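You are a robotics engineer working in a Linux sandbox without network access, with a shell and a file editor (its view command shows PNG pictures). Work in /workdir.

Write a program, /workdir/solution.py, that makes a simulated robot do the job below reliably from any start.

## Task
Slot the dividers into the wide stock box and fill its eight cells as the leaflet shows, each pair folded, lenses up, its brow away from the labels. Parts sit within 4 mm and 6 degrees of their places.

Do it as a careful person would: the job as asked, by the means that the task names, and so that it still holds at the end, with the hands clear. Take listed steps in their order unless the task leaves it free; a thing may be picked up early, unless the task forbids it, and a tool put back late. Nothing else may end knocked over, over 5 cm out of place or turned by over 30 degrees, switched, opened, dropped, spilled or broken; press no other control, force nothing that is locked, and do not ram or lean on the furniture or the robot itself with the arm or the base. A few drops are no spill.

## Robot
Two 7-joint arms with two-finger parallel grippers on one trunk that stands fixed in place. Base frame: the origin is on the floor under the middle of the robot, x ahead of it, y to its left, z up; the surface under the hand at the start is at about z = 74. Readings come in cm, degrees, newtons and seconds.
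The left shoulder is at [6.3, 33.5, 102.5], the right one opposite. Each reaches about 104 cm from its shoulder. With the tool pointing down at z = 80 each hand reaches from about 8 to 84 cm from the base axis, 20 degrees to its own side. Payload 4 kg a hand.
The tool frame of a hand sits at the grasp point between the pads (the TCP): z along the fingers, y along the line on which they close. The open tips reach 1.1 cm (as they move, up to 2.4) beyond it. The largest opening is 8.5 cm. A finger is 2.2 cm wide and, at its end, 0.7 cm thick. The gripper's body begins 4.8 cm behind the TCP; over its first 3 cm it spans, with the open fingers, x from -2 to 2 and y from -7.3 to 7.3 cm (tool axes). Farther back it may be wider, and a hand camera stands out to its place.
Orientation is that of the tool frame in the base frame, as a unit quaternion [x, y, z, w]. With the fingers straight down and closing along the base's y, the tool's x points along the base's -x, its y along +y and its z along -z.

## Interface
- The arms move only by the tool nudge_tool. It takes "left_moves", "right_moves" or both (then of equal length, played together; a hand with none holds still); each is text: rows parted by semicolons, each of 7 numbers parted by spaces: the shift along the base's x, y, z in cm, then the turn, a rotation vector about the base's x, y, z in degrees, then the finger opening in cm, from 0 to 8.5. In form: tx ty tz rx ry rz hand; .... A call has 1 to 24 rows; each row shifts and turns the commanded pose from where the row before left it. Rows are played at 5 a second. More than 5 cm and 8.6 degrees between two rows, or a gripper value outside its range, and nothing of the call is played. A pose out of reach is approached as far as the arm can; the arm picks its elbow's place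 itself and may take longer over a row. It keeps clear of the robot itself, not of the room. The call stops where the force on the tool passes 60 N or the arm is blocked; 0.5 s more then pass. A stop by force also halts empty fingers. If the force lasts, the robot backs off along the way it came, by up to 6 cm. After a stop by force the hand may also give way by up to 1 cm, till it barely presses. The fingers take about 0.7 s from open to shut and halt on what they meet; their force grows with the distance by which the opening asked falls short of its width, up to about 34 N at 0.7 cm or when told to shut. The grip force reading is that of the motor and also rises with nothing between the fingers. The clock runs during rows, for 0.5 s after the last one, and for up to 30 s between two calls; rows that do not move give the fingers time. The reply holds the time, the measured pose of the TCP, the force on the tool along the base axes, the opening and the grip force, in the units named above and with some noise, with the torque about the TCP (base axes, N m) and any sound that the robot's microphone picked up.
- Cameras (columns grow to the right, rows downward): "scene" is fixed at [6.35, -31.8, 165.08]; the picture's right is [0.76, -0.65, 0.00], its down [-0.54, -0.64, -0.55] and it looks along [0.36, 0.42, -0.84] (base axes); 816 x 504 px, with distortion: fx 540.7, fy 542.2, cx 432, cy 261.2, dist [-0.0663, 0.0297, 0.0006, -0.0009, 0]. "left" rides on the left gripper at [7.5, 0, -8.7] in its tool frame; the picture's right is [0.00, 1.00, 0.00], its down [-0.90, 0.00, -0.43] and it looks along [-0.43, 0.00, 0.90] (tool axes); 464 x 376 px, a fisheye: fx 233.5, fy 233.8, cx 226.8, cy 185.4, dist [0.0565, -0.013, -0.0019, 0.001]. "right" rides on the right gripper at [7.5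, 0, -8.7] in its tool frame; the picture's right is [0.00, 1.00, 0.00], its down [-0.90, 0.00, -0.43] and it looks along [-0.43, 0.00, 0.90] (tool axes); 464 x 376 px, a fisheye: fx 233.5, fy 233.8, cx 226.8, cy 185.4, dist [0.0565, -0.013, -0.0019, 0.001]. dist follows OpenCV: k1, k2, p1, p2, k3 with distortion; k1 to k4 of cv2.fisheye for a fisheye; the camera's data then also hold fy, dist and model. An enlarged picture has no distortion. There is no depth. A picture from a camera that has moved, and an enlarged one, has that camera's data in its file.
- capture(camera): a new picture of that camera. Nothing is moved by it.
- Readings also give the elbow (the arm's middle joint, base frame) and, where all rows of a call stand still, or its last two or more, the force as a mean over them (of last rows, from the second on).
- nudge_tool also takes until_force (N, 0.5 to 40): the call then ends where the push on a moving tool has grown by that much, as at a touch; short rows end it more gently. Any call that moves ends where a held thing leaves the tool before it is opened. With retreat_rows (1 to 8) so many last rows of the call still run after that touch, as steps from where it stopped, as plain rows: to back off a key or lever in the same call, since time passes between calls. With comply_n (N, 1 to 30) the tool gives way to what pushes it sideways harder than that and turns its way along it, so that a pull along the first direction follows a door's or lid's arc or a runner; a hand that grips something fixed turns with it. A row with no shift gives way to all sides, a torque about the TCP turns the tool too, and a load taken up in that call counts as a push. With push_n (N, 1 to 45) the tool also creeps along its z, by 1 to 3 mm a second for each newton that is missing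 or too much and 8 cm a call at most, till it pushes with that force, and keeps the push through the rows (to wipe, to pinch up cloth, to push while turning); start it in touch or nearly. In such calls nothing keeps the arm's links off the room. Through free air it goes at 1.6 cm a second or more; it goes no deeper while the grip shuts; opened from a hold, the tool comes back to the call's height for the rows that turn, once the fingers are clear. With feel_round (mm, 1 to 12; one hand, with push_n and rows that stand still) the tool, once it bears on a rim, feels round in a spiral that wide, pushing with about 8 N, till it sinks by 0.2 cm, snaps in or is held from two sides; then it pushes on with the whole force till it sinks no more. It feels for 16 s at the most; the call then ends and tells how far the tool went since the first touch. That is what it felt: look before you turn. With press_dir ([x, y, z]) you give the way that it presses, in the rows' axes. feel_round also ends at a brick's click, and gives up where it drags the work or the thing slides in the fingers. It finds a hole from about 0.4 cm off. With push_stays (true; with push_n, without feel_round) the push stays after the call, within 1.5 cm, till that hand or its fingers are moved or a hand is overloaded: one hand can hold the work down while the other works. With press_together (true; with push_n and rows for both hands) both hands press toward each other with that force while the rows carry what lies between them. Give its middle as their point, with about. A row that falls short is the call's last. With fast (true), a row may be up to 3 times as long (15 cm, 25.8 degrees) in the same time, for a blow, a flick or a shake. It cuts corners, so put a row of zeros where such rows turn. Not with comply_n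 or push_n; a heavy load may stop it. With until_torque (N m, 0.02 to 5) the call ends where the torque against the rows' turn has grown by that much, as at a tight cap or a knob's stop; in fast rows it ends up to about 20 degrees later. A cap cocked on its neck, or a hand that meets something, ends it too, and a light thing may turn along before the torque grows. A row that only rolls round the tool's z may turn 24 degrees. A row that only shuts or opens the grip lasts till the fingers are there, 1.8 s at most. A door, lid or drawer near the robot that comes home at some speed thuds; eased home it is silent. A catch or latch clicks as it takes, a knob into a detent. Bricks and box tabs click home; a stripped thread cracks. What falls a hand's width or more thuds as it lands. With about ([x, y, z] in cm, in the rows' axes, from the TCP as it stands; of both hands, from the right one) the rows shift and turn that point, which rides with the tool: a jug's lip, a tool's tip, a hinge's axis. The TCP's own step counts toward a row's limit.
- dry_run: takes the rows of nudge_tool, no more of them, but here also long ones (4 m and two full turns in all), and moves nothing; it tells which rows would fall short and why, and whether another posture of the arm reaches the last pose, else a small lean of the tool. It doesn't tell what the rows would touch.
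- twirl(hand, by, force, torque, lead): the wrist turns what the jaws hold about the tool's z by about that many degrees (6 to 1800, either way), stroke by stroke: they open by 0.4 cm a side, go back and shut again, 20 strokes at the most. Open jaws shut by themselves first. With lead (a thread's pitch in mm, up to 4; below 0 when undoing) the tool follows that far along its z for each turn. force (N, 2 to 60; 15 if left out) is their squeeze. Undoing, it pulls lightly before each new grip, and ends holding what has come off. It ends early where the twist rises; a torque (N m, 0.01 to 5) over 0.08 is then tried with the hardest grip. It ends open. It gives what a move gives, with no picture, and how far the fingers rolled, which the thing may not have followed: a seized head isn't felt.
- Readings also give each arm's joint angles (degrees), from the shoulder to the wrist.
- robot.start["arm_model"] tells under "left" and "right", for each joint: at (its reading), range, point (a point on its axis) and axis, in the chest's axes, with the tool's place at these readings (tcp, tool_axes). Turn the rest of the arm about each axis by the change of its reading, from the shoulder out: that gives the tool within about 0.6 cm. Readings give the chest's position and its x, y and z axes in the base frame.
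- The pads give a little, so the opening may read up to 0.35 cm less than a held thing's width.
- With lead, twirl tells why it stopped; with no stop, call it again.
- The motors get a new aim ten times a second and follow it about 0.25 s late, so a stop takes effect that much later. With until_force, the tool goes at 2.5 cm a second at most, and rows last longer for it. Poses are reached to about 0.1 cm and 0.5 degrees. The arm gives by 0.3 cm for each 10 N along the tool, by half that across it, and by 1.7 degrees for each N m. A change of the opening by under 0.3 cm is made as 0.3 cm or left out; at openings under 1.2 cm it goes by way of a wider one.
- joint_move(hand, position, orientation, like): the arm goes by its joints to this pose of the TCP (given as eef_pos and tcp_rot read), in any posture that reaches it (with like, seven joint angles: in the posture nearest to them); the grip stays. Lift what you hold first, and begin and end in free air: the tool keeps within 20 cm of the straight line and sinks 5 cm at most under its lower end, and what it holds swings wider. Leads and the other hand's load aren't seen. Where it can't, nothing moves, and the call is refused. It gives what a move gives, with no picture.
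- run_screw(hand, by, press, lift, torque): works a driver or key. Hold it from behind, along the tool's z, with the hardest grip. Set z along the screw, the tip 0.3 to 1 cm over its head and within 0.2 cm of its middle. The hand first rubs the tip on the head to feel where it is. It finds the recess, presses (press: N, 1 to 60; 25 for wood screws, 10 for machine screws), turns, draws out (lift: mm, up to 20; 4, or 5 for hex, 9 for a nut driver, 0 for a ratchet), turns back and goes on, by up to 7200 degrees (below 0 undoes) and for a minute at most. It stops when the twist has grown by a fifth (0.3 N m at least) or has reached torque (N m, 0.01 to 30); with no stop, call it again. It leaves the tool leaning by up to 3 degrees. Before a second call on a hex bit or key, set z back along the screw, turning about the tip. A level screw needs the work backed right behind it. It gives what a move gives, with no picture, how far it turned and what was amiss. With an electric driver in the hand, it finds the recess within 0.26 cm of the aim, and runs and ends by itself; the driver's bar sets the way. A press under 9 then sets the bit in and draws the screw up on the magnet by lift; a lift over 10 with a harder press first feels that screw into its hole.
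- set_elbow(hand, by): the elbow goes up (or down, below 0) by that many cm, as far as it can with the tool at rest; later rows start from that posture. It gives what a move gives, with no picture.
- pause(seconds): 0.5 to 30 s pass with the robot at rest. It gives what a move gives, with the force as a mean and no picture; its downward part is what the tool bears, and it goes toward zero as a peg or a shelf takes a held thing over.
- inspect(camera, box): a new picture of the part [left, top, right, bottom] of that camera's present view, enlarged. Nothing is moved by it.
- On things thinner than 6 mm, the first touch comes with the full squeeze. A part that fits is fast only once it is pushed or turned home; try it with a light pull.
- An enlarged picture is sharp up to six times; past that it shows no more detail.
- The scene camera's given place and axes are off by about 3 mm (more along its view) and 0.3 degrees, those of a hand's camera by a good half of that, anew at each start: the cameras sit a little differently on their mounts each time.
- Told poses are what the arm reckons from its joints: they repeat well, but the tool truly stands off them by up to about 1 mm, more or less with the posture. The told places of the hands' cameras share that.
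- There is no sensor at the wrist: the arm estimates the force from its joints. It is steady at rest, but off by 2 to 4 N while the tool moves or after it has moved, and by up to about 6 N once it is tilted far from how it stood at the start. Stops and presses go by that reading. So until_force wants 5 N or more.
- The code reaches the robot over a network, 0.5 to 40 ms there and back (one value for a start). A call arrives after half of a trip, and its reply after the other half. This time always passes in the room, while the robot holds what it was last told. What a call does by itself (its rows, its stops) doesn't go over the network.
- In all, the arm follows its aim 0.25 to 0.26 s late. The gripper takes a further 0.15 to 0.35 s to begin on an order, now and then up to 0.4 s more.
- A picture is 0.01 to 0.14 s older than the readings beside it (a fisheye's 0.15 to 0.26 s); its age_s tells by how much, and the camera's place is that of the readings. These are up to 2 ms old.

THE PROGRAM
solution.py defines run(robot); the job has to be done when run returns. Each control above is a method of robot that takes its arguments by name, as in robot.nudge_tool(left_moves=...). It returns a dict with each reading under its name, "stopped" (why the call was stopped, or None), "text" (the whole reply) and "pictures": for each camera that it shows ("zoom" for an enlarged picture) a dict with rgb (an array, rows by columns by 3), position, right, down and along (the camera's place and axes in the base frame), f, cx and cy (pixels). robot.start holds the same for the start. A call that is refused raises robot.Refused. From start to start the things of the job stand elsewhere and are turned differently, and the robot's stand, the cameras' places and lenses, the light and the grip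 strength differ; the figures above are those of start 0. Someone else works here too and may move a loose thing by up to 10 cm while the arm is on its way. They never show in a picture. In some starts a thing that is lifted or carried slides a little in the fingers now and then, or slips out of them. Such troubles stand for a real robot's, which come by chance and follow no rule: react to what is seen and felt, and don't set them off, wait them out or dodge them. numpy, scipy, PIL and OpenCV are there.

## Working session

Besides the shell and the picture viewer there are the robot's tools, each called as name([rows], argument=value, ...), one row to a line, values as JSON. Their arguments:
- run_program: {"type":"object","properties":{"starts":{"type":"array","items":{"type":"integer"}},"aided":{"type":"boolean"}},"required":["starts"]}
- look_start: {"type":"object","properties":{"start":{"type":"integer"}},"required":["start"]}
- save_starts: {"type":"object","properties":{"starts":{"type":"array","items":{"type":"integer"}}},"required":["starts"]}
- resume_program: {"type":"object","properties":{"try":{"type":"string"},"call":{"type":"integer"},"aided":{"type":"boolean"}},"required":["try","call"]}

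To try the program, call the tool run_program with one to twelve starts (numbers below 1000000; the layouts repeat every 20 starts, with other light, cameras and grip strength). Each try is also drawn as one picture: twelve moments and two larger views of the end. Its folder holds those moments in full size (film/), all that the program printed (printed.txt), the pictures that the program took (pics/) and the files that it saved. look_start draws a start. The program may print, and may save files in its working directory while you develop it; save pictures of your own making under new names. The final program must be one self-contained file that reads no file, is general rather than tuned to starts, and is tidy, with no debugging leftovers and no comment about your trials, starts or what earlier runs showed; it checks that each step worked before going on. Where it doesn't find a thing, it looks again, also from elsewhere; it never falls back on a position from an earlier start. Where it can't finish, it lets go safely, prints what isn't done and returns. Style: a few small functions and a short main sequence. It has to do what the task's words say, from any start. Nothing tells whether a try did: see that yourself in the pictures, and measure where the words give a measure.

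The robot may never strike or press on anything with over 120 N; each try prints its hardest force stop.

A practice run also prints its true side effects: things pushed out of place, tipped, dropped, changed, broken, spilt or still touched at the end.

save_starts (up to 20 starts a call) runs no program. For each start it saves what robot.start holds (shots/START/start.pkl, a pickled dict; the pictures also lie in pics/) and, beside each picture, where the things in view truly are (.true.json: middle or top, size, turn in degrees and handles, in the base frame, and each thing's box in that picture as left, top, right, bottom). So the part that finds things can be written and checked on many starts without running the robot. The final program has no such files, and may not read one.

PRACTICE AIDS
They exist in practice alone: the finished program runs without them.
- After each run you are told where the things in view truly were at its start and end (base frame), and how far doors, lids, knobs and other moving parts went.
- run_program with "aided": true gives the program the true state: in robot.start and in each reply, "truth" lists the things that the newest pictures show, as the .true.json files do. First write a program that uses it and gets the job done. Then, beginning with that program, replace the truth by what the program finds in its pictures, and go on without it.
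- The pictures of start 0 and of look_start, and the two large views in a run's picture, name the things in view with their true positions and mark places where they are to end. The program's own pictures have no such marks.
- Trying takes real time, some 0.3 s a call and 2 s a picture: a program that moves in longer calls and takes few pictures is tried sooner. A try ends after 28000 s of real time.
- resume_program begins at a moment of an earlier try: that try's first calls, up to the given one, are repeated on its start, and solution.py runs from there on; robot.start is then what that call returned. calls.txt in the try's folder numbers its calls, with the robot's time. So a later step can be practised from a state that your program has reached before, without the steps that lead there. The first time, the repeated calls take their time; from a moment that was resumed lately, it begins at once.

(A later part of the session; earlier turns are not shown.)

```bash
cd /workdir; cat src/b_vision.py
```

```text
# ---------------------------------------------------------------- pictures

# Half the outline of the shut and of the open gripper, where its camera sees it on the tool's yz plane.
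SHUT = np.array([(0, -4.2), (0, -4.2), (0, -2.2), (0, 1), (0, 4.1), (1.1, 4.1), (1.7, -.1), (3.4, -.7), (7.6, -5.7), (9, -11)])
OPEN = np.array([(0, -4.2), (2.8, -4.2), (3.8, -3.3), (3.9, 0), (4.9, 2.5), (5.8, 2.5), (6.8, -1.7), (8.9, -2.6), (9.1, -6.6),
                 (9, -11)])


def log_colours(picture, blur):
    return np.log(cv2.GaussianBlur(np.asarray(picture['rgb'], np.float32), (0, 0), blur) + 8)


class View:
    """A fisheye picture with the pose of its camera and a mask of what the gripper leaves clear."""

    def __init__(self, picture, tool, mount, opening, scale):
        self.camera, self.eye, self.scale = tool @ mount, (tool @ mount)[:3, 3], scale
        self.focus = scale * np.array([picture['f'], picture['fy']])
        self.centre = scale * np.array([picture['cx'], picture['cy']]) - 0.5
        self.bend = [*picture['dist'][::-1], 1]
        self.log = cv2.resize(log_colours(picture, 0.6), None, fx=scale, fy=scale)
        half = SHUT + (OPEN - SHUT) * (max(opening, 0) / 8.5) ** np.array([1, 2.5])
        gripper = self.project(apply(tool, np.insert(np.r_[half, half[::-1] * [-1, 1]], 0, 0, axis=1)))
        clear = np.zeros(self.log.shape[:2], np.float32)
        cv2.circle(clear, self.centre.astype(int).tolist(), int(1.1 * self.focus[0]), 1, -1)
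        self.clear = cv2.erode(cv2.fillPoly(clear, [gripper.round().astype(np.int32)], 0), np.ones((5 * scale,) * 2))

    def parts(self, points):
        """The ninths of the picture that show these points: left, top, right and bottom in the camera's pixels."""
        size = np.array(self.clear.shape[::-1]) // (3 * self.scale)
        cells = np.clip(self.project(points)[self.shows(points)] // (size * self.scale), 0, 2).astype(int)
        return [np.r_[cell * size, (cell + 1) * size] for cell in np.unique(cells, axis=0)]

    def sharpen(self, part, zoom):
        """Takes the fine detail of that part from an enlargement, which has no distortion and its own exposure."""
        left, top, right, bottom = part * self.scale
        y, x = np.mgrid[top:bottom, left:right]
        rays = self.rays(np.c_[x.ravel(), y.ravel()]) @ self.camera[:3, :3]
        pixels = np.float32(rays[:, :2] / rays[:, 2:] * zoom['f'] + [zoom['cx'] - 0.5, zoom['cy'] - 0.5])
        fine = cv2.remap(log_colours(zoom, 0.8), pixels.reshape(*x.shape, 2), None, cv2.INTER_LINEAR,
                         borderMode=cv2.BORDER_REPLICATE)
        self.log[y, x] = fine + cv2.blur(self.log[y, x] - fine, (61, 61))

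    def project(self, points):
        p = apply(inv(self.camera), points)
        r = norm(p[..., :2], axis=-1, keepdims=True) + 1e-9
        angle = np.arctan2(r, p[..., 2:])
        return p[..., :2] / r * angle * np.polyval(self.bend, angle ** 2) * self.focus + self.centre

    def rays(self, pixels):
        p = (pixels - self.centre) / self.focus
        table = np.linspace(0, 1.5, 300)
        angle = np.interp(norm(p, axis=1, keepdims=True), table * np.polyval(self.bend, table ** 2), table)
        return np.c_[unit(p) * np.sin(angle), np.cos(angle)] @ self.camera[:3, :3].T

    def ground(self, rays, z):
        return self.eye + rays[:, :3] * (z - self.eye[2]) / np.minimum(rays[:, 2:3], -0.05)

    def sample(self, image, points):
        pixels = self.project(points).astype(np.float32).reshape(len(points), -1, 2)
        return cv2.remap(image, pixels, None, cv2.INTER_LINEAR).reshape(points.shape[:-1] + image.shape[2:])

    def shows(self, points):
        return self.sample(self.clear, points) > 0.9

    @lru_cache(16)
    def tint(self, colour, least=0.25):
        """Mask of the pixels that have this frame colour, without its blur into the dark."""
        u, v = self.log[..., 0] - self.log[..., 1], self.log[..., 1] - self.log[..., 2]
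        light, clipped, cool = self.log.max(2), self.log[..., 0] > 5.45, 0.4 * cv2.blur(v, (41, 41)).clip(0) - v
        tests = {'red': (u, u - 0.8 * v), 'yellow': (v - 1.3 * u, 4 * u + clipped), 'blue': (cool, cool - 0.3 * u),
                 'green': (0.7 * v - 0.85 * u, 4 * v, 0.25 - 2.5 * u - clipped)}[colour]
        light = light * (np.min(tests, axis=0) > least)
        return (light > np.maximum(cv2.dilate(light, np.ones((3, 3))) - 0.5 / (4 * least), 3.7)).astype(np.float32)


# ---------------------------------------------------------------- seeing the box and the dividers

STEP = 0.025


def cross_sections(view, T, model, shifts):
    """The colours across each piece of a model, and whether the picture shows them."""
    points = apply(T, model[:, None, None, :3] + model[:, None, None, 6:9] * shifts[:, None, None] +
                   model[:, None, None, 3:6] * np.linspace(-1, 1, 5)[:, None])
    return view.sample(view.log, points).mean(2), view.shows(points).all(2)


def stripe_response(view, T, model, reach):
    """How much each piece looks like the middle of a lit top face, for sideways shifts up to reach."""
    n, pad = int(reach / STEP), 24
    shifts = np.arange(-n - pad, n + pad + 1) * STEP
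    colour, shown = cross_sections(view, T, model, shifts)
    edge = norm(np.roll(colour, -2, 1) - np.roll(colour, 2, 1), axis=2) * shown
    light, half = colour.mean(2), np.round(model[:, 9:] / 2 / STEP).astype(int)

    def at(image, shift):
        return np.take_along_axis(image, np.arange(pad, pad + 2 * n + 1) + shift, 1)
    lit = at(light, 0 * half) > np.minimum(at(light, -half - 5), at(light, half + 5))
    return np.sqrt(at(edge, -half) * at(edge, half)) * lit, shifts[pad:-pad]


def brink_response(view, T, model, reach, side):
    """The same for a view from one side: the top is lighter than the face and differs from what lies behind."""
    shifts = np.arange(-int(reach / STEP), int(reach / STEP) + 1) * STEP
    (behind, _), (rear, _), (top, shown), (face, _), (lower, _) = (
        cross_sections(view, T, model, shifts + side * y) for y in (-0.23, -0.07, 0.09, 0.21, 0.5))
    steps = np.minimum((top - face).mean(2), (top - lower).mean(2)), abs(rear - behind).mean(2) - 0.01
    return 0.8 * np.clip(steps, 0, 0.15).sum(0) * shown, shifts


def match_stripes(view, T, model, reach):
    """Model points, the pixels at which they show, and weighted picture directions across their stripes."""
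    response, shifts = stripe_response(view, T, model, reach)
    best, peak = response.argmax(1), response.max(1)
    good = (peak > 0.04) & (best > 0) & (best < len(shifts) - 1)
    if not good.any():
        return np.zeros((1, 3)), np.zeros((1, 2)), np.zeros((1, 2))
    near = (np.maximum(response - 0.7 * peak[:, None], 0) * (abs(shifts - shifts[best, None]) < 0.13))[good]
    model = model[good]
    seen = model[:, :3] + model[:, 6:9] * (near @ shifts / near.sum(1))[:, None]
    pixels, along, across = (view.project(apply(T, seen + 0.1 * d)) for d in (0, model[:, 3:6], model[:, 6:9]))
    normal = unit(along - pixels)[:, ::-1] * [1, -1]
    per_cm = 10 * abs(((across - pixels) * normal).sum(1))
    return model[:, :3], pixels, normal * (np.minimum(peak[good] / 0.12, 1) / np.maximum(per_cm, 10))[:, None]


def fit_stripes(view, T, model, spread, reaches):
    """The pose near T at which a model of thin faces best explains the picture."""
    v, spread = np.zeros(6), np.array(spread)
    for reach in reaches:
        points, pixels, normal = match_stripes(view, T @ offset(v * spread), model, reach)

        def misfit(v):
            r = ((view.project(apply(T @ offset(v * spread), points)) - pixels) * normal).sum(1) / (0.13 * reach)
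            return np.r_[np.sign(r) * np.sqrt(2 * np.log1p(r * r / 2)), v]
        v = least_squares(misfit, np.zeros(6), max_nfev=30, xtol=1e-4, ftol=1e-4).x
    return T @ offset(v * spread)


def camera_from_pads(view, tool):
    """The camera's true pose, from where it sees the wide-open finger pads against a light ground."""
    ground = np.median(view.sample(view.log, apply(tool, [[0, y, 1.1] for y in range(-3, 4)]))[:, 0])
    view.log, view.clear[:] = np.maximum(view.log[..., [0, 0, 0]], ground - 0.4), 1
    seen = fit_stripes(view, tool, PADS, [0.22] * 3 + [0.1] * 3, (0.8, 0.3, 0.15))
    return tool @ inv(seen) @ view.camera


def fit_box(view, T, tops, reaches=(0.6, 0.3, 0.2), rise=0.1):
    """The share of the visible rim that is confirmed, and the pose of the box with these tops of walls and dividers."""
    T = fit_stripes(view, T, tops, [1, 1, rise, 0.01, 0.01, 3], reaches)
    confirmed = stripe_response(view, T, RIM, 0.12)[0].max(1) > 0.05
    return confirmed.sum() / max(view.shows(apply(T, RIM[:, :3])).sum(), 0.4 * len(RIM)), T


def plan_view(view, T, half, step):
    """The picture laid flat on the xy plane of T, rows along x; the last channel tells where it shows that plane."""
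    x, y = np.meshgrid(*[np.arange(-half, half + step / 2, step)] * 2, indexing='ij')
    return view.sample(np.dstack([view.log, view.clear]), apply(T, np.stack([x, y, 0 * x], -1)))


def turned(plan, angle):
    """A plan view in axes that are turned by this angle about its middle."""
    middle = (len(plan) - 1) / 2
    return cv2.warpAffine(plan, cv2.getRotationMatrix2D((middle, middle), -angle, 1), plan.shape[:2])


def ridges(plan, gap, slack):
    """From 0 to 1: how much a plan view is lighter than on both sides, this many pixels away along y."""
    light, shown = plan[..., 0] + plan[..., 1] + plan[..., 2], plan[..., 3] > 0.9
    sides = np.maximum(np.roll(light, gap, 1), np.roll(light, -gap, 1))
    shown = shown & np.roll(shown, gap, 1) & np.roll(shown, -gap, 1)
    return cv2.dilate(np.clip((light - sides) / 0.36, 0, 1) * shown, np.ones((1, slack)))


def search_box(view, around, tops):
    """Like fit_box, from afar: looks for four light wall tops round a warm-coloured floor."""
    half, step = 45, 0.2
    whole, found = plan_view(view, around, half, step), []
    for yaw in np.arange(-39, 40, 1.5):
        plan = turned(whole, yaw)
        sides = cv2.blur(ridges(plan, 3, 5), (1, 110))
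        ends = cv2.blur(ridges(plan.transpose(1, 0, 2), 4, 5).T, (160, 1))
        warm = np.clip(plan[..., 0] - plan[..., 2], 0, 0.5) * plan[..., 3]
        beside = cv2.blur(warm, (40, 110))
        score = (np.roll(sides, 84, 1) + np.roll(sides, -84, 1) + np.roll(ends, 60, 0) + np.roll(ends, -60, 0) +
                 6 * (cv2.blur(warm, (160, 110)) - np.maximum(np.roll(beside, 120, 1), np.roll(beside, -120, 1))))
        x, y = np.array(np.unravel_index(score.argmax(), score.shape)) * step - half
        found.append((score.max(), around @ frame(yaw=yaw) @ frame(x, y)))
    T = best_of(found)[1]
    return best_of(fit_box(view, T @ frame(y=y), tops, (0.9, 0.5, 0.25), 0.3) for y in (0, -1.4, 1.4))


def search_dividers(views, box, kind):
    """Rough poses of dividers that stand beside the box, the clearest first: light lines on which two views agree."""
    half, step, length, least = 60, 0.1, DIVIDER_LENGTH[kind], 0.35 if kind == 'brown' else 0.6
    around = box @ frame(z=DIVIDER_HEIGHT - RIM_OVER_BOARD, yaw=yaw_of(SEATS[kind, 'middle']))
    plans, found, n = [plan_view(view, around, half, step) for view in views], [], round(length / step)
    for yaw in np.arange(-6, 7, 1.5):
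        once = twice = np.float32(0)
        for lines in (ridges(turned(plan, yaw), 4, 3) for plan in plans):
            once, twice = np.maximum(once, lines), np.maximum(twice, np.minimum(once, lines))
        beyond = cv2.blur(twice, (1, 30))
        score = cv2.blur(twice, (1, n)) - 0.25 * (np.roll(beyond, n // 2 + 18, 0) + np.roll(beyond, -n // 2 - 18, 0))
        for peak in np.argwhere((score > least) & (score == cv2.dilate(score, np.ones((n, 15))))):
            found.append((score[tuple(peak)], around @ frame(yaw=yaw) @ frame(*peak * step - half)))
    kept = []
    for _, T in sorted(found, key=lambda f: -f[0]):
        beside = not any(in_box(box, T @ frame(x)) for x in (-length / 4, length / 4))
        if beside and all(norm(difference(K, T)[:2] / [length, 2]) > 1 for K in kept):
            kept.append(T)
    return kept


def sight_plane(view, T, length, low, high):
    """The plane through the camera and a divider's top, sought from y = low to high, by preference at T."""
    model = stripe([length / 2, 0, 0], [-length / 2, 0, 0], 0.3)
    aside, reach = apply(inv(T), view.eye)[1], max(-low, high)
    response, shifts = (stripe_response(view, T, model, reach) if abs(aside) < 4 else
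                        brink_response(view, T, model, reach, np.sign(aside)))
    a, b = (ends.ravel() for ends in np.meshgrid(*[np.flatnonzero((shifts >= low) & (shifts <= high))] * 2))
    columns = np.round(a[:, None] + (b - a)[:, None] * (model[:, 0] / length + 0.5)).astype(int)
    lines = np.tanh(response / 0.2)[np.arange(len(model)), columns]
    best = (lines.sum(1) * np.exp(-np.maximum(abs(shifts[a]), abs(shifts[b])).clip(0.3) / 2)).argmax()
    if np.sum(lines[best] > 0.2) < 0.65 * max(view.shows(apply(T, model[:, :3])).sum(), 0.5 * length):
        raise Failed('no divider to be seen there')
    ends = apply(T, [[-length / 2, shifts[a[best]], 0], [length / 2, shifts[b[best]], 0]])
    normal = unit(np.cross(*(ends - view.eye)))
    return np.r_[normal, -normal @ view.eye]


def divider_in_planes(T, length, planes):
    """The pose of a divider near T whose top lies in both planes."""
    local = np.array(planes) @ T
    ends = apply(T, [[x, *np.linalg.solve(local[:, 1:3], -local[:, 3] - local[:, 0] * x)]
                     for x in (-length / 2, length / 2)])
    x, y, z = unit(ends[1] - ends[0])
    return frame(*ends.mean(0), np.degrees(np.arctan2(y, x)), -np.degrees(np.arcsin(z)))


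def divider_shift(view, T, length):
    """How far a divider lies along the x of T, from the upright edge at which its top and its face end."""
    x, face = np.arange(-4, 4, STEP), 0.15 * np.sign(apply(inv(T), view.eye)[1])
    points = apply(T, [[(length / 2 + shift, face * (depth > 0), -depth) for depth in (0, 0.45, 1, 1.6)] for shift in x])
    slope = ndimage.gaussian_filter1d(view.sample(view.log, points), 3, axis=0, order=1) / STEP
    edge = norm(slope, axis=2) * view.shows(points)
    clarity = np.tanh(edge / 0.5).mean(1) * np.exp(-(x / 3) ** 2)
    if clarity.max() < 0.22:
        raise Failed('its end does not show')
    edge = edge.mean(1) * (abs(x - x[clarity.argmax()]) < 0.5)
    return np.average(x, weights=np.maximum(edge - 0.6 * edge.max(), 0))


# ---------------------------------------------------------------- seeing the glasses

def best_of(scored):
    return max(scored, key=lambda item: item[0], default=(0, None))


@lru_cache(16)
def outline(view, colour):
    """The border of all that has this colour: rows of a ray and the outward direction across it."""
    mask = view.tint(colour)
    border = np.r_[np.argwhere(np.diff(mask, axis=0)) + [0.5, 0], np.argwhere(np.diff(mask, axis=1)) + [0, 0.5]]
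    slopes = [ndimage.map_coordinates(s, border.T, order=1) for s in np.gradient(cv2.GaussianBlur(mask, (0, 0), 1))]
    rays = view.rays(border[:, ::-1])
    return np.c_[rays, unit(view.rays((border - unit(np.transpose(slopes)))[:, ::-1]) - rays)]


def wire_gaps(view, border, T, balls):
    """For each border ray: the ball that would make it, the outward direction, the gap that way and the distance."""
    eye, rays, out = apply(inv(T), view.eye), border[:, :3] @ T[:3, :3], border[:, 3:] @ T[:3, :3]
    near = cKDTree(unit(balls[:, :3] - eye)).query(rays - out * 0.22 / norm(eye), 6)[1]
    aside = balls[near, :3] + balls[near, 3:4] * out[:, None] - eye
    aside -= (aside * rays[:, None]).sum(2, keepdims=True) * rays[:, None]
    best = np.arange(len(rays)), norm(aside, axis=2).argmin(1)
    return balls[near[best], :3], out, (aside[best] * out).sum(1), norm(aside[best], axis=1)


def unhidden(balls, eye):
    """The balls of a pair without those of the temples that lie behind its lenses."""
    if eye[2] < 3:
        return balls
    x, y, _ = (eye + (balls[:, :3] - eye) * (eye[2] - 0.4) / (eye[2] - balls[:, 2:3])).T
    return balls[(balls[:, 4] > 0) | (abs(x) > balls[:, 0].max()) | (abs(y) > 6) | (abs(y) < 0.9)]


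def fit_pair(views, name, T, spread, reach):
    """A score from 0 to 1 and the pose near T at which the pair follows the border of its colour in these views."""
    sights, balls = [], WIRES[name[1]]
    for view in views:
        border = outline(view, name[0])
        border = border[wire_gaps(view, border, T, balls)[3] < 1.5 * reach]
        if len(border) < 60:
            return 0, T
        sights.append((view, border[::len(border) // 500 + 1], unhidden(balls, apply(inv(T), view.eye))))
    v, prior = np.zeros(6), np.diag(np.array(spread, float) ** -2)
    for near in np.maximum(reach * 0.8 ** np.arange(14), 0.2):
        found = [wire_gaps(view, border, T @ offset(v), shown) for view, border, shown in sights]
        points, out, gap, distance = map(np.concatenate, zip(*found))
        slope = np.c_[out, np.radians(np.cross(points, out))]
        weight = 200 / len(gap) / near ** 2 / (1 + (distance / near) ** 4)
        v -= 1.3 * np.linalg.solve(prior + slope.T @ (slope * weight[:, None]), prior @ v + slope.T @ (gap * weight))
    T = T @ offset(v)
    return min(pair_score(view, border, name, T) for view, border, _ in sights), T


def pair_score(view, border, name, T):
    """How well a pair of this colour and kind at T explains the picture; lenses down needs clear evidence."""
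    (colour, kind), balls = name, WIRES[name[1]]
    explained = np.mean(np.exp(-(wire_gaps(view, border, T, balls)[3] / 0.25) ** 2))
    front = apply(T, balls[balls[:, 4] > 0, :3])
    covered = view.sample(view.tint(colour, 0.1), front)
    covered = covered.sum() / max(np.maximum(view.shows(front), covered).sum(), 0.6 * len(front))
    dark = np.mean(view.sample(view.log, apply(T, LENSES)).max(1) < 3.9)
    doubt = 0.4 if abs(unit(view.eye - T[:3, 3]) @ T[:3, 2]) > 0.5 else 0.8
    lenses = (1 if (dark > 0.3) == (kind == 'sunglasses') else doubt) * (1 if T[2, 2] > -0.5 else 0.85)
    return explained * covered * lenses


def pair_guesses(view, border, z):
    """Poses to start from, for each patch of the border that is about as long as a pair."""
    points = view.ground(border, z)[:, :2]
    points = points[norm(points - view.eye[:2], axis=1) < 32]
    cells = tuple(np.round((points - view.eye[:2]) / 0.4).astype(int).T + 82)
    grid = np.zeros((165, 165), bool)
    grid[cells] = True
    labels = ndimage.label(ndimage.binary_dilation(grid))[0][cells]
    for patch in (points[labels == label] for label in np.flatnonzero(np.bincount(labels) > 60)):
        axes = np.linalg.eigh(np.cov(patch.T))[1]
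        low, high = np.percentile(patch @ axes, [1, 99], axis=0)
        if 8 < high[1] - low[1] < 18:
            yaw = np.degrees(np.arctan2(axes[1, 0], axes[0, 0]))
            for flip, pitch in product((0, 180), (0, 66, 180, -70)):
                yield frame(*axes @ (low + high) / 2, z, yaw + flip, pitch) @ RESTING


def search_pair(view, name, z, *starts):
    """Like fit_pair, for the best of all that the view shows at about this height."""
    score, T = best_of(fit_pair([view], name, T, [1.5, 1.5, 1, 5, 20, 10], 1.5)
                       for T in (*starts, *pair_guesses(view, outline(view, name[0]), z)))
    if not score:
        return 0, None
    level = abs(pitch_of(T)) < 17
    T = T @ frame(pitch=-pitch_of(T) * level)
    return fit_pair([view], name, T, [0.5, 0.5, 0.5, 3, 0.5 if level else 10, 5], 0.5)
```

```bash
cd /workdir; cat src/c_robot.py
```

```text
# ---------------------------------------------------------------- moving

WIDE, PAIR_OPENING, DIVIDER_OPENING, LIFT = 8.5, 5.7, 1.4, 7.8
CAMERA, LINKS, WRIST = frame(7.5, 0, -8.7), (42.1, 31.4), 31
# The wrist's distance and bearing from the shoulder, the upper arm's lean, the wrist's bend and the tool's twist.
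Posture = namedtuple('Posture', 'stretch bearing lean bend twist')


def cheapest(options, complaint):
    """The rest of the option that begins with the lowest cost."""
    cost, *rest = min(options, key=lambda option: option[0], default=[np.inf])
    if cost == np.inf:
        raise Failed(complaint)
    return rest


class Hand:
    """An arm with its gripper and its camera."""

    def __init__(self, robot, name):
        self.robot, self.name, self.side = robot, name, 1 if name == 'left' else -1
        self.shoulder, self.opening, self.source = np.array([6.3, 33.5 * self.side, 102.5]), WIDE, None
        self.read(robot.start)
        camera = np.eye(4)
        camera[:3] = np.transpose([robot.start['pictures'][name][k] for k in ('right', 'down', 'along', 'position')])
        self.mount = inv(self.pose) @ camera

    def read(self, reply):
        self.pose = frame(*reply[self.name + '_eef_pos'])
        self.pose[:3, :3] = Rotation.from_quat(reply[self.name + '_tcp_rot']).as_matrix()
        self.width, self.joints, self.elbow = (reply[f'{self.name}_{k}'] for k in ('gripper_width', 'joint angles', 'elbow'))

    def view(self, sharp=None):
        """What the camera sees, with enlargements worked in round the points that have to be sharp."""
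        picture = self.robot.capture(camera=self.name)['pictures'][self.name]
        view = View(picture, self.pose, self.mount, self.width, 1 if sharp is None else 3)
        for part in () if sharp is None else view.parts(sharp):
            view.sharpen(part, self.robot.inspect(camera=self.name, box=part.tolist())['pictures']['zoom'])
        return view

    def posture(self, T):
        """How the arm stands with its tool at T and its elbow up."""
        x, y, z = apply(T, [0, 0, -WRIST]) - self.shoulder
        stretch, bearing = norm([x, y, z]), np.degrees(np.arctan2(y, x))
        slope = np.degrees(np.arcsin(z / stretch))
        upper, fore = (np.degrees(np.arccos(np.clip((stretch ** 2 + a * a - b * b) / (2 * stretch * a), -1, 1)))
                       for a, b in (LINKS, LINKS[::-1]))
        ahead, aside, above = T[:3, 2] @ frame(yaw=bearing, pitch=fore - slope)[:3, :3]
        bend = np.degrees(np.arccos(ahead)) * (1 if -above > 0.5 * abs(aside) else -1)
        return Posture(stretch, bearing, 90 - slope - upper, bend, (yaw_of(T @ DOWN) - bearing + 180) % 360 - 180)

    def strain(self, T):
        """0 for an easy pose, and 1 at the end of the reach or short of where the shoulder or the wrist flips."""
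        stretch, _, lean, bend, twist = self.posture(T)
        return max(0, (stretch - 70.8) / 2, (28.5 - stretch) / 2, (13 - lean) / 4, (18 - bend) / 9, (bend - 106) / 6,
                   (abs(twist) - 140) / 22)

    def swing(self, T):
        """Goes to T by the joints, into the posture with the elbow up and the wrist unwound."""
        arm = self.posture(T)
        like = np.array([-arm.bearing * self.side, arm.lean, 0, 90, 0, arm.bend, -arm.twist * self.side])
        self.read(self.robot.joint_move(hand=self.name, position=T[:3, 3].tolist(), like=like.tolist(),
                                        orientation=Rotation.from_matrix(T[:3, :3]).as_quat().tolist()))

    def straighten(self):
        """Brings the arm back to that posture where it has drifted."""
        if min(self.joints[1], self.joints[5]) < 0:
            high = frame(*self.pose[:2, 3], TABLE + 26, yaw_of(self.pose @ DOWN), -10) @ DOWN
            high[0, 3] = max(high[0, 3], 48)
            self.go(up(self.pose, high[2, 3] - self.pose[2, 3]))
            self.swing(high)
        elif abs((self.elbow - self.shoulder) @ frame(yaw=self.posture(self.pose).bearing)[:3, 1]) > 10:
            self.read(self.robot.set_elbow(hand=self.name, by=20))

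    def rows(self, A, B, step):
        """Rows from A to B that go round the shoulder and turn the tool the way that the wrist allows."""
        start, end = self.posture(A), self.posture(B)
        spin = np.radians([0, 0, end.bearing + end.twist - start.bearing - start.twist])
        rest = (Rotation.from_matrix(B[:3, :3] @ A[:3, :3].T) * Rotation.from_rotvec(-spin)).as_rotvec()
        for n in count(int(np.degrees(norm(spin) + norm(rest)) / 8) + 2):
            places = np.linspace(A[:3, 3], B[:3, 3], n) - self.shoulder
            radius = norm(places[:, :2], axis=1, keepdims=True)
            places[:, :2] *= np.maximum(min(radius[0, 0], radius[-1, 0], 42) / radius, 1)
            shifts = np.diff(places, axis=0)
            if norm(shifts, axis=1).max() < step:
                break
        turns = [Rotation.from_rotvec(rest * t) * Rotation.from_rotvec(spin * t) for t in np.linspace(0, 1, n)]
        return [[*shift, *(b * a.inv()).as_rotvec(degrees=True)] for shift, a, b in zip(shifts, turns, turns[1:])]

    def play(self, rows, **limits):
        for i in range(0, len(rows), 24):
            text = '; '.join(' '.join(f'{v:.4f}' for v in (*row, self.opening)) for row in rows[i:i + 24])
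            reply = self.robot.nudge_tool(**{self.name + '_moves': text}, **limits)
            self.read(reply)
            if reply['stopped']:
                return False
        return True

    def go(self, *poses, step=4.0, **limits):
        """Moves through these poses and tells whether it came to the last one without a stop."""
        rows = [row for A, B in zip((self.pose, *poses), poses) for row in self.rows(A, B, step)]
        return self.play(rows, **limits) and norm(self.pose[:3, 3] - poses[-1][:3, 3]) < 0.5

    def move(self, *poses, step=4.0):
        """Moves through free air and comes to rest."""
        if not self.go(*poses, poses[-1], step=step):
            raise Failed(f'the {self.name} hand was stopped on its way')

    def feel(self, *poses, force=7):
        """Goes down through these poses till it bears on something; returns the height that is left."""
        for _ in range(3):
            before = self.pose[2, 3]
            if self.go(*poses, step=0.8, until_force=force) or before - self.pose[2, 3] < 0.15:
                break
            poses = [T for T in poses if T[2, 3] < self.pose[2, 3] + 0.05] or poses[-1:]
            if self.pose[2, 3] - poses[-1][2, 3] < 0.5:
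                break
        return self.pose[2, 3] - poses[-1][2, 3]

    def grip(self, opening):
        self.opening = opening
        self.play([[0] * 6] * 3)

    def take(self, narrowest, widest):
        opening = self.opening
        self.grip(0)
        if not narrowest < self.width < widest:
            self.grip(opening)
            raise Failed('the fingers did not close on it')
        self.source = self.pose

    def let_go(self):
        """Opens just enough and backs out along the fingers."""
        self.source = None
        if not self.opening:
            self.grip(max(self.width + 0.55, DIVIDER_OPENING))
        if self.pose[2, 3] < TABLE + LIFT + 2:
            back = self.pose @ frame(z=-4)
            self.go(back, up(back, 4), step=2)

    def put_back(self):
        """Returns what the fingers still hold to where it was taken, or else sets it down where it is, and lets go."""
        if self.source is not None:
            self.grip(0)
            if self.width > 0.1:
                over = up(self.source, LIFT)
                back = self.go(up(self.pose, max(0, over[2, 3] - self.pose[2, 3])), over)
                self.feel(self.source if back else up(self.pose, self.source[2, 3] - self.pose[2, 3]))
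        self.let_go()


class Bench:
    """The two hands, of which one works at a time, and what they have seen."""

    def __init__(self, robot):
        self.hands = [Hand(robot, 'right'), Hand(robot, 'left')]
        self.hand, self.box, self.seated, self.views = self.hands[0], None, [], []
        self.seen, self.spares, self.spots, self.support = {}, {}, {}, 1

    def strain(self, hand, *poses):
        """A hand's highest strain at these poses; infinite out of reach, off the table or where the other one waits."""
        worst = 0
        for T in poses:
            tip, arm = hand.side * apply(inv(self.box) @ T, [[0, 0, 0], [0, 0, -45]])[:, 1]
            worst = max(worst, hand.strain(T), tip < -22.5, (arm - 46) / 5)
        return worst if worst < 1 else np.inf

    def rise(self, hand, height):
        if hand.pose[2, 3] < height - 2:
            hand.move(up(hand.pose, height - hand.pose[2, 3]), step=2)

    def park(self, hand):
        self.rise(hand, self.box[2, 3] + 8)
        y, z = apply(self.box, [40 - self.box[0, 3], 42 * hand.side, 14])[1:]
        hand.move(up(hand.pose, max(0, z - hand.pose[2, 3])), frame(40, y, z + 2) @ DOWN)

    def travel(self, hand, opening, *poses, height=8.0):
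        """Goes up to this height over the rim, across to the first pose and on through the others."""
        if hand is not self.hand:
            self.park(self.hand)
            self.hand = hand
        height += self.box[2, 3]
        self.rise(hand, height)
        hand.straighten()
        hand.opening = opening
        hand.move(*(up(T, height - T[2, 3]) for T in (hand.pose, poses[0]) if T[2, 3] < height - 0.5), *poses)

    def look(self, T, aside=0.0, height=21.0, hands=None, sharp=None):
        """A view from above T, heading along its x; the camera leans where the arm would not reach otherwise."""
        options = []
        for hand, lean, roll in product(hands or self.hands, (0, 15, -15, 30, -30, 45), (0, 15, -15)):
            eye = frame(*T[:3, 3], yaw_of(T)) @ frame(-height * np.tan(np.radians(lean)), aside, height)
            tool = eye @ frame(roll=roll - np.degrees(aside / height)) @ frame(pitch=-14 - lean) @ DOWN @ inv(CAMERA)
            cost = abs(lean) + 0.8 * abs(roll) + 10 * (hand is not self.hand) + 14 * self.strain(hand, tool)
            options.append((cost, hand, tool))
        hand, tool = cheapest(options, 'no hand can look there')
        self.travel(hand, WIDE, tool)
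        return self.glance(sharp)

    def glance(self, sharp=None):
        """A view from where the working hand is; over the box it also updates the box's pose."""
        view, self.support = self.hand.view(sharp), 1
        x, y, z = apply(inv(self.box), view.eye)
        if abs(x) < 16 and abs(y) < 15.7 and z > 13:
            tops = np.vstack([RIM, *(TOPS[seat] for seat in self.seated)])
            self.support, T = fit_box(view, self.box, tops)
            if self.support < 0.9 and abs(x) < 10 and abs(y) < 9 and z > 18:
                self.support, T = best_of([(self.support + 0.05, T), search_box(view, self.box, tops)])
            if self.support > 0.8:
                self.box = T
        return view

    def aim(self, sharp=None):
        """A glance before something is lowered, which must not go into a box that has moved away."""
        view = self.glance(sharp)
        if self.support < 0.55:
            raise Failed('the box is not where it was')
        return view

    def recover(self):
        """Frees the hand after a step that failed, and finds the box again."""
        self.hand.put_back()
        for x, y in ((0, 0), (5, -6), (5, 6), (-4, 0)):
            with suppress(Failed):
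                self.look(self.box @ frame(x, y), height=24)
                if self.support > 0.8:
                    return
        raise Failed('the box is not to be seen')

    def find_box(self):
        for x, y, z in ((43, 17, 104), (50, 17, 110), (43, 32, 110)):
            for hand in self.hands:
                hand.swing(frame(x, y * hand.side, z, pitch=-12) @ DOWN)
                hand.grip(WIDE)
            around = frame(x, 0, TABLE + RIM_OVER_TABLE)
            support, T = best_of(search_box(hand.view(), around, RIM) for hand in self.hands)
            if support > 0.8:
                self.box = T
                return self.park(self.hands[1])
        raise Failed('the box is not to be seen')

    def calibrate(self, hand):
        """Finds how a camera sits on its hand, with the box's floor as the ground for the finger pads."""
        for x in (9, 7, 11):
            view = self.look(self.box @ frame(x, 4 * hand.side), height=20, hands=[hand])
            hand.mount = inv(hand.pose) @ camera_from_pads(view, hand.pose)
            support, T = search_box(self.look(self.box @ frame(x - 7), height=22, hands=[hand]), self.box, RIM)
            if support > 0.75:
                self.box = T
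                return
        raise Failed(f'the {hand.name} camera does not confirm the box')

    def survey(self):
        """Looks over the whole table, each time from other places."""
        shift = np.random.default_rng().uniform(-4, 4, 2) if self.views else (0, 0)
        self.views = []
        for y, x in ((28, 2), (42, 2), (42, 16), (28, 16), (0, 16), (0, 2), (-28, 2), (-28, 16), (-42, 16), (-42, 2)):
            with suppress(Failed):
                self.views.append(self.look(self.box @ frame(x + shift[0], y + shift[1] * (abs(y) < 40)), height=24))
```

```bash
cd /workdir; cat src/d_steps.py
```

```text
# ---------------------------------------------------------------- the dividers

ATTEMPTS = 7
FINGERTIP = frame(z=-2.4)


def next_spare(bench, kind):
    """The rough pose of the divider of this kind that stands nearest to the box."""
    if not bench.spares.get(kind):
        if kind in bench.spares:
            bench.survey()
        missing = sum(seat[0] == kind and seat not in bench.seated for seat in SEATS)
        found = search_dividers(bench.views, bench.box, kind)[:missing]
        bench.spares[kind] = sorted(found, key=lambda T: norm(difference(bench.box, T)[:2]))
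    if not bench.spares[kind]:
        raise Failed('none is to be seen')
    return bench.spares[kind].pop(0)


def plan_divider(bench, kind, T, seat):
    """A hand, which way round it faces along the divider, and its grasp, clear of the crossing dividers."""
    options = []
    shifts = (0, -3, 3, -6, -8) if kind == 'brown' else (-2.2, 2.7, -6, 6, -9)
    for hand, yaw, shift, pitch in product(bench.hands, (0, 180), shifts, (15, 5, 25, 35)):
        facing, grasp = frame(yaw=yaw), frame(shift, 0, -2, pitch=-pitch) @ DOWN @ FINGERTIP
        poses = [up(place @ facing @ grasp, height) for place in (T, seat) for height in (0, LIFT)]
        cost = abs(shift) + abs(pitch - 15) / 8 + max(abs(hand.posture(P).twist) for P in poses) / 40
        options.append((cost + (hand is not bench.hand) + 4 * bench.strain(hand, *poses), hand, facing, grasp))
    return cheapest(options, 'no hand reaches both it and its place')


def stands_at(T, place, length, rise=0.65):
    """Whether both ends of a divider are where they would be in this place."""
    _, y, z = apply(inv(place) @ T, [[-length / 2, 0, 0], [length / 2, 0, 0]]).T
    return abs(y).max() < 0.45 and -1.2 < z.min() and z.max() < rise


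def locate_divider(bench, kind, T, hand):
    """The pose of the divider near T, from one view beside it and one straight over it."""
    length, inside, y = DIVIDER_LENGTH[kind], in_box(bench.box, T), (inv(bench.box) @ T)[1, 3]
    open_side = -bench.box[:3, 0] if kind == 'white' else bench.box[:3, 1] * (-1 if inside and y < -5 else 1)
    side, hands, slack = np.sign(T[:3, 1] @ open_side), None if inside else [hand], 0.6 if inside else 1.1
    sharp = apply(T, [(x * length, 0, z) for x in np.linspace(-0.55, 0.55, 12) for z in (1, -2)])
    for aside, height in ((10, 20), (8, 19), (12, 23)):
        with suppress(Failed):
            beside = bench.look(T @ frame(0 if inside else length / 2), side * aside, height, hands, sharp)
            over = sight_plane(bench.look(T, 0, height, hands), T, length, -slack, slack)
            top = bench.box[2, 3] + DIVIDER_HEIGHT - (BOX_DEPTH if inside else RIM_OVER_BOARD)
            level = divider_in_planes(T, length, [over, (0, 0, 1, -top)])
            found = divider_in_planes(T, length, [over, sight_plane(beside, level, length, *sorted([0.6 * side, -2 * side]))])
            if inside:
                return found
            if -1.5 < found[2, 3] - top < 2.5:
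                return (level if stands_at(found, level, length, 0.95) else found) @ frame(divider_shift(beside, found, length))
    raise Failed('it does not stand where it was')


def take_divider(bench, hand, T, grasp):
    """Lifts the divider and returns the grasp as it came about."""
    tool = T @ grasp
    bench.travel(hand, DIVIDER_OPENING, up(tool, 7), up(tool, 3))
    if hand.feel(up(tool, 2.8), tool) > 1.25:
        raise Failed('the fingers did not come down beside it')
    hand.take(0.1, 0.6)
    hand.move(up(hand.source, LIFT), step=2)
    return grasp @ offset(difference(tool, hand.source) * [1, 0, 1, 0, 1, 0])  # the pads centre and square it


def insert_divider(bench, kind, place, facing, grasp):
    """Wiggles one end in first, leans it on its wall and wiggles the other end in; tells whether it entered."""
    hand, tilt, shift = bench.hand, np.degrees(1.7 / DIVIDER_LENGTH[kind]), (grasp @ inv(FINGERTIP))[0, 3]
    low = -np.sign(shift if abs(shift) > 1 else facing[0, 0])
    short = 0.4 if place in ('left', 'right') else -0.2  # next to a wall the fingers need the room over the rim
    hand.move(up(bench.box @ SEATS[kind, place] @ facing @ grasp, LIFT - 0.4))
    bench.aim(apply(bench.box, RIM[:, :3]))
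    foot = bench.box @ SEATS[kind, place] @ facing @ frame(z=-DIVIDER_HEIGHT)
    entry = np.array([(-0.2, 4.2, tilt), (-0.15, 3.6, tilt), (0.25, 3.1, tilt), (0.25, 2.6, 0.4 * tilt), (0.25, 2.1, 0)])
    wiggled = zip(np.vstack([np.linspace(a, b, 8) for a, b in zip(entry, entry[1:])]), cycle((0, 0.22, 0, -0.22)))
    steps = [((-0.2, 6.5, tilt), 0), *wiggled, ((0.15, 1.9, 0), 0), ((0.15, short, 0), 0)]
    way = [foot @ frame(low * x, y, z, pitch=low * pitch) @ frame(z=DIVIDER_HEIGHT) @ grasp for (x, z, pitch), y in steps]
    hand.move(way[0])
    return hand.feel(*way) + short < 1.9 and hand.width > 0.1


def press_divider(bench, kind, T, seat):
    """Presses a divider that hangs in its seat down with shut fingers, where it stands highest."""
    x, options = np.clip(-6 * pitch_of(inv(seat) @ T), -9, 9) * DIVIDER_LENGTH[kind] / 24, []
    for hand, yaw, pitch in product(bench.hands, (0, 180), (5, 20, 35)):
        tool = seat @ frame(x, 0, np.sin(np.radians(pitch)) - 0.2, yaw, -pitch) @ DOWN @ FINGERTIP
        options.append((pitch / 30 + (hand is not bench.hand) + bench.strain(hand, tool, up(tool, LIFT)), hand, tool))
    hand, tool = cheapest(options, 'no hand can press it down')
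    bench.travel(hand, 0, up(tool, LIFT), up(tool, 4.5))
    hand.feel(up(tool, 4.3), tool, force=15)


def slot_divider(bench, kind, place):
    """Brings a divider to its seat and measures that it stands there."""
    T, rack, presses, length = None, None, 0, DIVIDER_LENGTH[kind]
    for _ in range(ATTEMPTS):
        try:
            rough, T = next_spare(bench, kind) if T is None else T, None
            hand, facing, grasp = plan_divider(bench, kind, rough, bench.box @ SEATS[kind, place])
            T = locate_divider(bench, kind, rough @ facing, hand) @ facing
            seat = bench.box @ SEATS[kind, place]
            if stands_at(T, seat, length):
                return bench.seated.append((kind, place))
            if stands_at(T, seat, length, rise=2.85) and (presses := presses + 1) % 3:
                press_divider(bench, kind, T, seat)
            else:
                rack = rack if in_box(bench.box, T) else T
                grasp = take_divider(bench, hand, T @ facing, grasp)
                if not insert_divider(bench, kind, place, facing, grasp):
                    T, hand.source = rack, rack @ facing @ grasp
                    raise Failed('it did not go down')
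                hand.let_go()
            T = bench.box @ SEATS[kind, place]
        except Failed as failure:
            print(f'{place} {kind} divider: {failure}')
            bench.recover()
    raise Failed(f'the {place} {kind} divider is not in its place')


# ---------------------------------------------------------------- the glasses

TIP, DEPTH, JAW, CARRY = 2.05, 1.0, PAIR_OPENING / 2, 4.8
# Pad, rib, links and body with camera, in the tool's axes: x from, x to, |y| from, |y| to, and z of the front face.
GRIPPER = np.array([(-1.1, 1.1, JAW, JAW + 0.75, TIP), (-0.75, 0.75, JAW, JAW + 1, TIP - 0.6),
                    (-2, 2, JAW, JAW + 3, TIP - 4.9), (-4.5, 10, -4.5, 4.5, -6.8)])
CORNERS = np.array([(x, y * side, part[4]) for part in GRIPPER[2:] for x in part[:2] for y in part[2:4] for side in (1, -1)] +
                   [(x, y, -31) for x in (-5, 5) for y in (-5, 5)])


def distances(tool, points):
    """How far each point stays from the gripper as it comes in along its fingers to this pose."""
    x, y, z = apply(inv(tool), points).T[:, :, None]
    sides = GRIPPER[:, 0] - x, x - GRIPPER[:, 1], GRIPPER[:, 2] - abs(y), abs(y) - GRIPPER[:, 3], z - GRIPPER[:, 4]
    return np.max(sides, axis=0).min(1)


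def crowding(bench, tool):
    """A cost for tilting the tool and for coming near the table, the cells' walls or the leaflet behind the racks."""
    tool = inv(bench.box) @ tool
    x, y, z = apply(tool, CORNERS).T
    walls = WALLS[norm(WALLS - tool[:3, 3], axis=1) < 13]
    room = min(distances(tool, walls).min(initial=1) - 0.15, z.min() + RIM_OVER_BOARD - 0.5)
    leaflet = np.minimum(x - 26 - z / 2, (30 - abs(y)) / 2).max().clip(0, 5)
    return np.degrees(np.arccos(min(1, -tool[2, 2]))) / 20 + shortage(room) + leaflet / 2


def shortage(room):
    return 8 * max(0.15 - room, 0) + 60 * max(-0.15 - room, 0)


def effort(bench, hand, tool):
    """A cost for the arm's posture at this pose of the tool, on its way there, and lifted."""
    strain = bench.strain(hand, tool, tool @ frame(z=-7), up(tool, LIFT))
    return 1.5 * strain + abs(hand.posture(tool).twist) / 150 + 0.15 * (hand is not bench.hand)


def pair_grasps(T, kind):
    """Costs and ways to take one lens between the nose gap and the outer rim, leaning away from the end of the cell."""
    lying = 15 * round(pitch_of(T) / 15)
    flat, upright = np.cos(np.radians(lying)), np.sin(np.radians(lying))
    for side, x, lean, pitch, flip in product((1, -1), (0, 0.5, -0.4), (7.5, 3, -12), range(-60, 61, 15), (0, 180)):
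        depth = 0.55 + abs(lean + 3) / 23 - 0.9 * abs(np.sin(np.radians(pitch)) * flat)
        lens = frame(x - 1.3 + 0.6 * upright, 3.4 * side, 0.45, roll=lean * side)
        grasp = lens @ frame(pitch=pitch - lying) @ frame(yaw=flip) @ DOWN @ frame(z=depth - TIP)
        room = (distances(grasp, WIRES[kind][:, :3]) - WIRES[kind][:, 3]).min()
        unusual = 0.6 * (x != 0) + 3 * max(-x * upright, 0) + (lean != 7.5) + 0.7 * (side < 0)
        yield shortage(room + 0.15) + unusual, grasp


def resting_places(bench, name, T):
    """Costs and places for a pair that cannot go to its cell in one grasp: on a freed spot, or righted in place."""
    balls, spine = WIRES[name[1]], np.outer(np.linspace(-5, 5, 5), [0, 1, 0])
    others = [bench.seen[other] if other in bench.seen else next(sightings(bench, other), bench.box)
              for other in CELLS if other != name]
    taken = cKDTree(np.vstack([apply(S, spine) for S in others]))
    spots = [(frame(*S[:3, 3], yaw_of(bench.box) + yaw), abs(yaw) / 180)
             for S in bench.spots.values() if abs(pitch_of(S)) < 10 for yaw in range(-135, 181, 45)]
    if abs(pitch_of(T)) > 35 and not in_box(bench.box, T):
        ground = (apply(T, balls[:, :3])[:, 2] - balls[:, 3]).min()
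        spots += [(frame(*T[:2, 3], ground + PAIR_HEIGHT, yaw_of(T) + yaw), 1) for yaw in (0, 180)]
    pitches = (0, 25 * np.sign(pitch_of(T))) if abs(pitch_of(T)) < 135 else (90, -90, 105)
    for (spot, cost), pitch in product(spots, pitches):
        lying = frame(pitch=pitch) @ RESTING
        place = up(spot @ lying, (balls[:, 3] - apply(lying, balls[:, :3])[:, 2]).max() - PAIR_HEIGHT)
        if taken.query(apply(place, spine))[0].min() > 6.5:
            yield cost + 0.5 * (pitch != 0) + norm(difference(T, place)[:3]) / 50, place


def plan_pair(bench, name, T, view, tried):
    """A hand, a grasp and a resting place for a pair; the place is None where it can go straight to its cell."""
    border = np.vstack([outline(view, colour) for colour in ROWS])
    others = view.ground(border[wire_gaps(view, border, T, WIRES[name[1]])[3] > 0.6], T[2, 3] + 0.4)
    others = others[norm(others - T[:3, 3], axis=1) < 12]
    picks = []
    for cost, grasp in pair_grasps(T, name[1]):
        cost += crowding(bench, T @ grasp) + min(np.sum(distances(T @ grasp, others) < 0.2) / 5, 4)
        cost += sum(norm(difference(grasp, old) / [1, 1, 1, 20, 20, 500]) < 0.3 for old in tried)
        picks += [(cost + effort(bench, hand, T @ grasp), hand, grasp) for hand in bench.hands if cost < 12]
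    picks = sorted((pick for pick in picks if pick[0] < np.inf), key=lambda pick: pick[0])

    def options(picks, places):
        for (cost, hand, grasp), (extra, place) in product(picks, places):
            tool = (bench.box @ CELLS[name] if place is None else place) @ grasp
            if (cost := cost + effort(bench, hand, tool)) < np.inf and (crowded := crowding(bench, tool)) < 4:
                yield cost + extra + crowded, hand, grasp, place
    return cheapest(list(options(picks, [(0, None)])) or options(picks[:40], resting_places(bench, name, T)),
                    'no hand can take it where it lies')


def sightings(bench, name):
    """Where the survey shows a pair like this one, the clearest first."""
    found = [search_pair(view, name, bench.box[2, 3] - RIM_OVER_BOARD + PAIR_HEIGHT) for view in bench.views]
    while (best := best_of(found))[0] > 0.3:
        yield best[1]
        found = [(score, T) for score, T in found if score and norm(difference(T, best[1])[:3]) > 4]


def places_to_look(bench, name):
    if name in bench.seen:
        yield bench.seen.pop(name)
    yield from sightings(bench, name)
    bench.survey()
    yield from sightings(bench, name)


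def locate_pair(bench, name):
    """The pose of a pair, measured from straight above it, and that view."""
    for T in places_to_look(bench, name):
        for height in (21, 20, 19):
            with suppress(Failed):
                view = bench.look(frame(*T[:3, 3], yaw_of(bench.box)), height=height)
                score, found = search_pair(view, name, T[2, 3], T)
                if score < 0.4:
                    break
                moved, T = norm(found[:3, 3] - T[:3, 3]), found
                if moved < 1.5 and score > 0.65:
                    bench.seen[name] = T
                    return T, view
    raise Failed('it is not to be seen')


def range_pair(bench, name, T, view):
    """The pose of a pair with more views from aside, since one view tells its height poorly."""
    spot = frame(*T[:3, 3], yaw_of(bench.box))
    views = [view, bench.look(spot, -10 * np.sign((inv(bench.box) @ T)[1, 3]), 19)]
    if abs(T[2, 2]) < 0.8:
        views.append(bench.look(spot @ frame(-10), height=20))
    starts = [frame(*unit(T[:3, 3] - view.eye) * farther) @ T for farther in (0, 1.5)]
    score, found = best_of(fit_pair(views, name, start, [1.5, 1.5, 1.5, 5, 4, 5], 1.2) for start in starts)
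    if score < 0.35:
        raise Failed('it has moved')
    return found


def confirm_pair(hand, name, T):
    """The pose of a pair from close by; it has to be where it was seen from above."""
    score, found = fit_pair([hand.view()], name, T, [0.3, 0.3, 0.25, 2, 4, 3], 0.6)
    if score < 0.28 or norm(difference(T, found)[:3]) > 0.8:
        raise Failed('it has moved')
    return found


def take_pair(bench, hand, name, T, grasp):
    bench.travel(hand, PAIR_OPENING, T @ grasp @ frame(z=-7), T @ grasp @ frame(z=-2.8))
    T = confirm_pair(hand, name, T)
    if hand.feel(T @ grasp @ frame(z=-2.6), T @ grasp) > 0.4:
        raise Failed('the fingers did not come down beside its lens')
    confirm_pair(hand, name, T)
    hand.take(4.3, 5.5)
    hand.move(up(hand.pose, bench.box[2, 3] + CARRY - T[2, 3]), step=2)


def held_grasps(view, hand, name, grasp):
    """The grasp as the camera shows it, and the same with the pair's sag between the pads partly left uncorrected."""
    pads = frame(z=TIP - DEPTH)
    starts = [hand.pose @ pads @ frame(pitch=sag) @ inv(grasp @ pads) for sag in (0, 20, -20, 45, -45)]
    score, T = best_of(fit_pair([view], name, T, [0.5, 0.3, 0.5, 5, 15, 5], 0.7) for T in starts)
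    actual = inv(T) @ hand.pose if score > 0.4 else grasp
    sag = difference(grasp, actual)[4]
    return [actual @ pads @ frame(pitch=-sag * share) @ inv(pads) for share in (0, 0.5, 1)]


def set_pair_down(bench, name, grasp, place):
    """Lowers the held pair by touch into its cell, or onto a resting place."""
    hand = bench.hand
    for _ in range(3):
        target = bench.box @ CELLS[name] if place is None else place
        over = up(target @ grasp, bench.box[2, 3] + CARRY - target[2, 3])
        hand.move(up(hand.pose, max(0, over[2, 3] - hand.pose[2, 3])), over)
        grasps = held_grasps(bench.aim(), hand, name, grasp)
        target = bench.box @ CELLS[name] if place is None else place
        tools = [(6 * abs(x), target @ frame(x) @ actual) for x in np.arange(-3, 4) * 0.12 for actual in grasps]
        tool, = cheapest([(cost + crowding(bench, T), T) for cost, T in tools], 'the fingers find no room')
        hand.move(up(tool, 5.5))
        if hand.feel(up(tool, 5.3), up(tool, -0.1)) < (0.8 if place is None else 1.5):
            bench.seen[name] = target
            return hand.let_go()
    raise Failed('it did not go down')


def is_home(T, cell, slack):
    x, y, z, roll, pitch, yaw = difference(cell, T)
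    return norm([x, y]) < slack and abs(yaw) < 13 * slack and abs(z) < 0.9 and norm([roll, pitch]) < 7


def fill_cell(bench, name):
    """Brings a pair to its cell until it is measured to lie there; tells whether it does."""
    tried = []
    for attempt in range(ATTEMPTS):
        try:
            T, view = locate_pair(bench, name)
            if is_home(T, bench.box @ CELLS[name], 0.31 if attempt == 1 else 0.37):
                return True
            T = range_pair(bench, name, T, view)
            hand, grasp, place = plan_pair(bench, name, T, view, tried)
            tried.append(grasp)
            if not in_box(bench.box, T):
                bench.spots.setdefault(name, T)
            take_pair(bench, hand, name, T, grasp)
            set_pair_down(bench, name, grasp, place)
        except Failed as failure:
            print(f'{" ".join(name)}: {failure}')
            bench.recover()
    return False


# ---------------------------------------------------------------- the job

def do_job(bench):
    bench.find_box()
    for hand in bench.hands:
        bench.calibrate(hand)
    bench.survey()
    for kind, place in SEATS:
        slot_divider(bench, kind, place)
    for kind in COLUMNS:
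        for name in [(colour, kind) for colour in ROWS if not fill_cell(bench, (colour, kind))]:
            fill_cell(bench, name)
    missing = [' '.join(name) for name in CELLS if not fill_cell(bench, name)]
    if missing:
        raise Failed('not in their cells: ' + ', '.join(missing))


def run(robot):
    bench = Bench(robot)
    try:
        do_job(bench)
        print('Done: all dividers and all pairs are in their places.')
    except (Failed, robot.Refused) as failure:
        print(f'The box is not finished: {failure}.')
    with suppress(Failed, robot.Refused):
        bench.hand.put_back()
        if bench.box is not None:
            bench.park(bench.hand)
```

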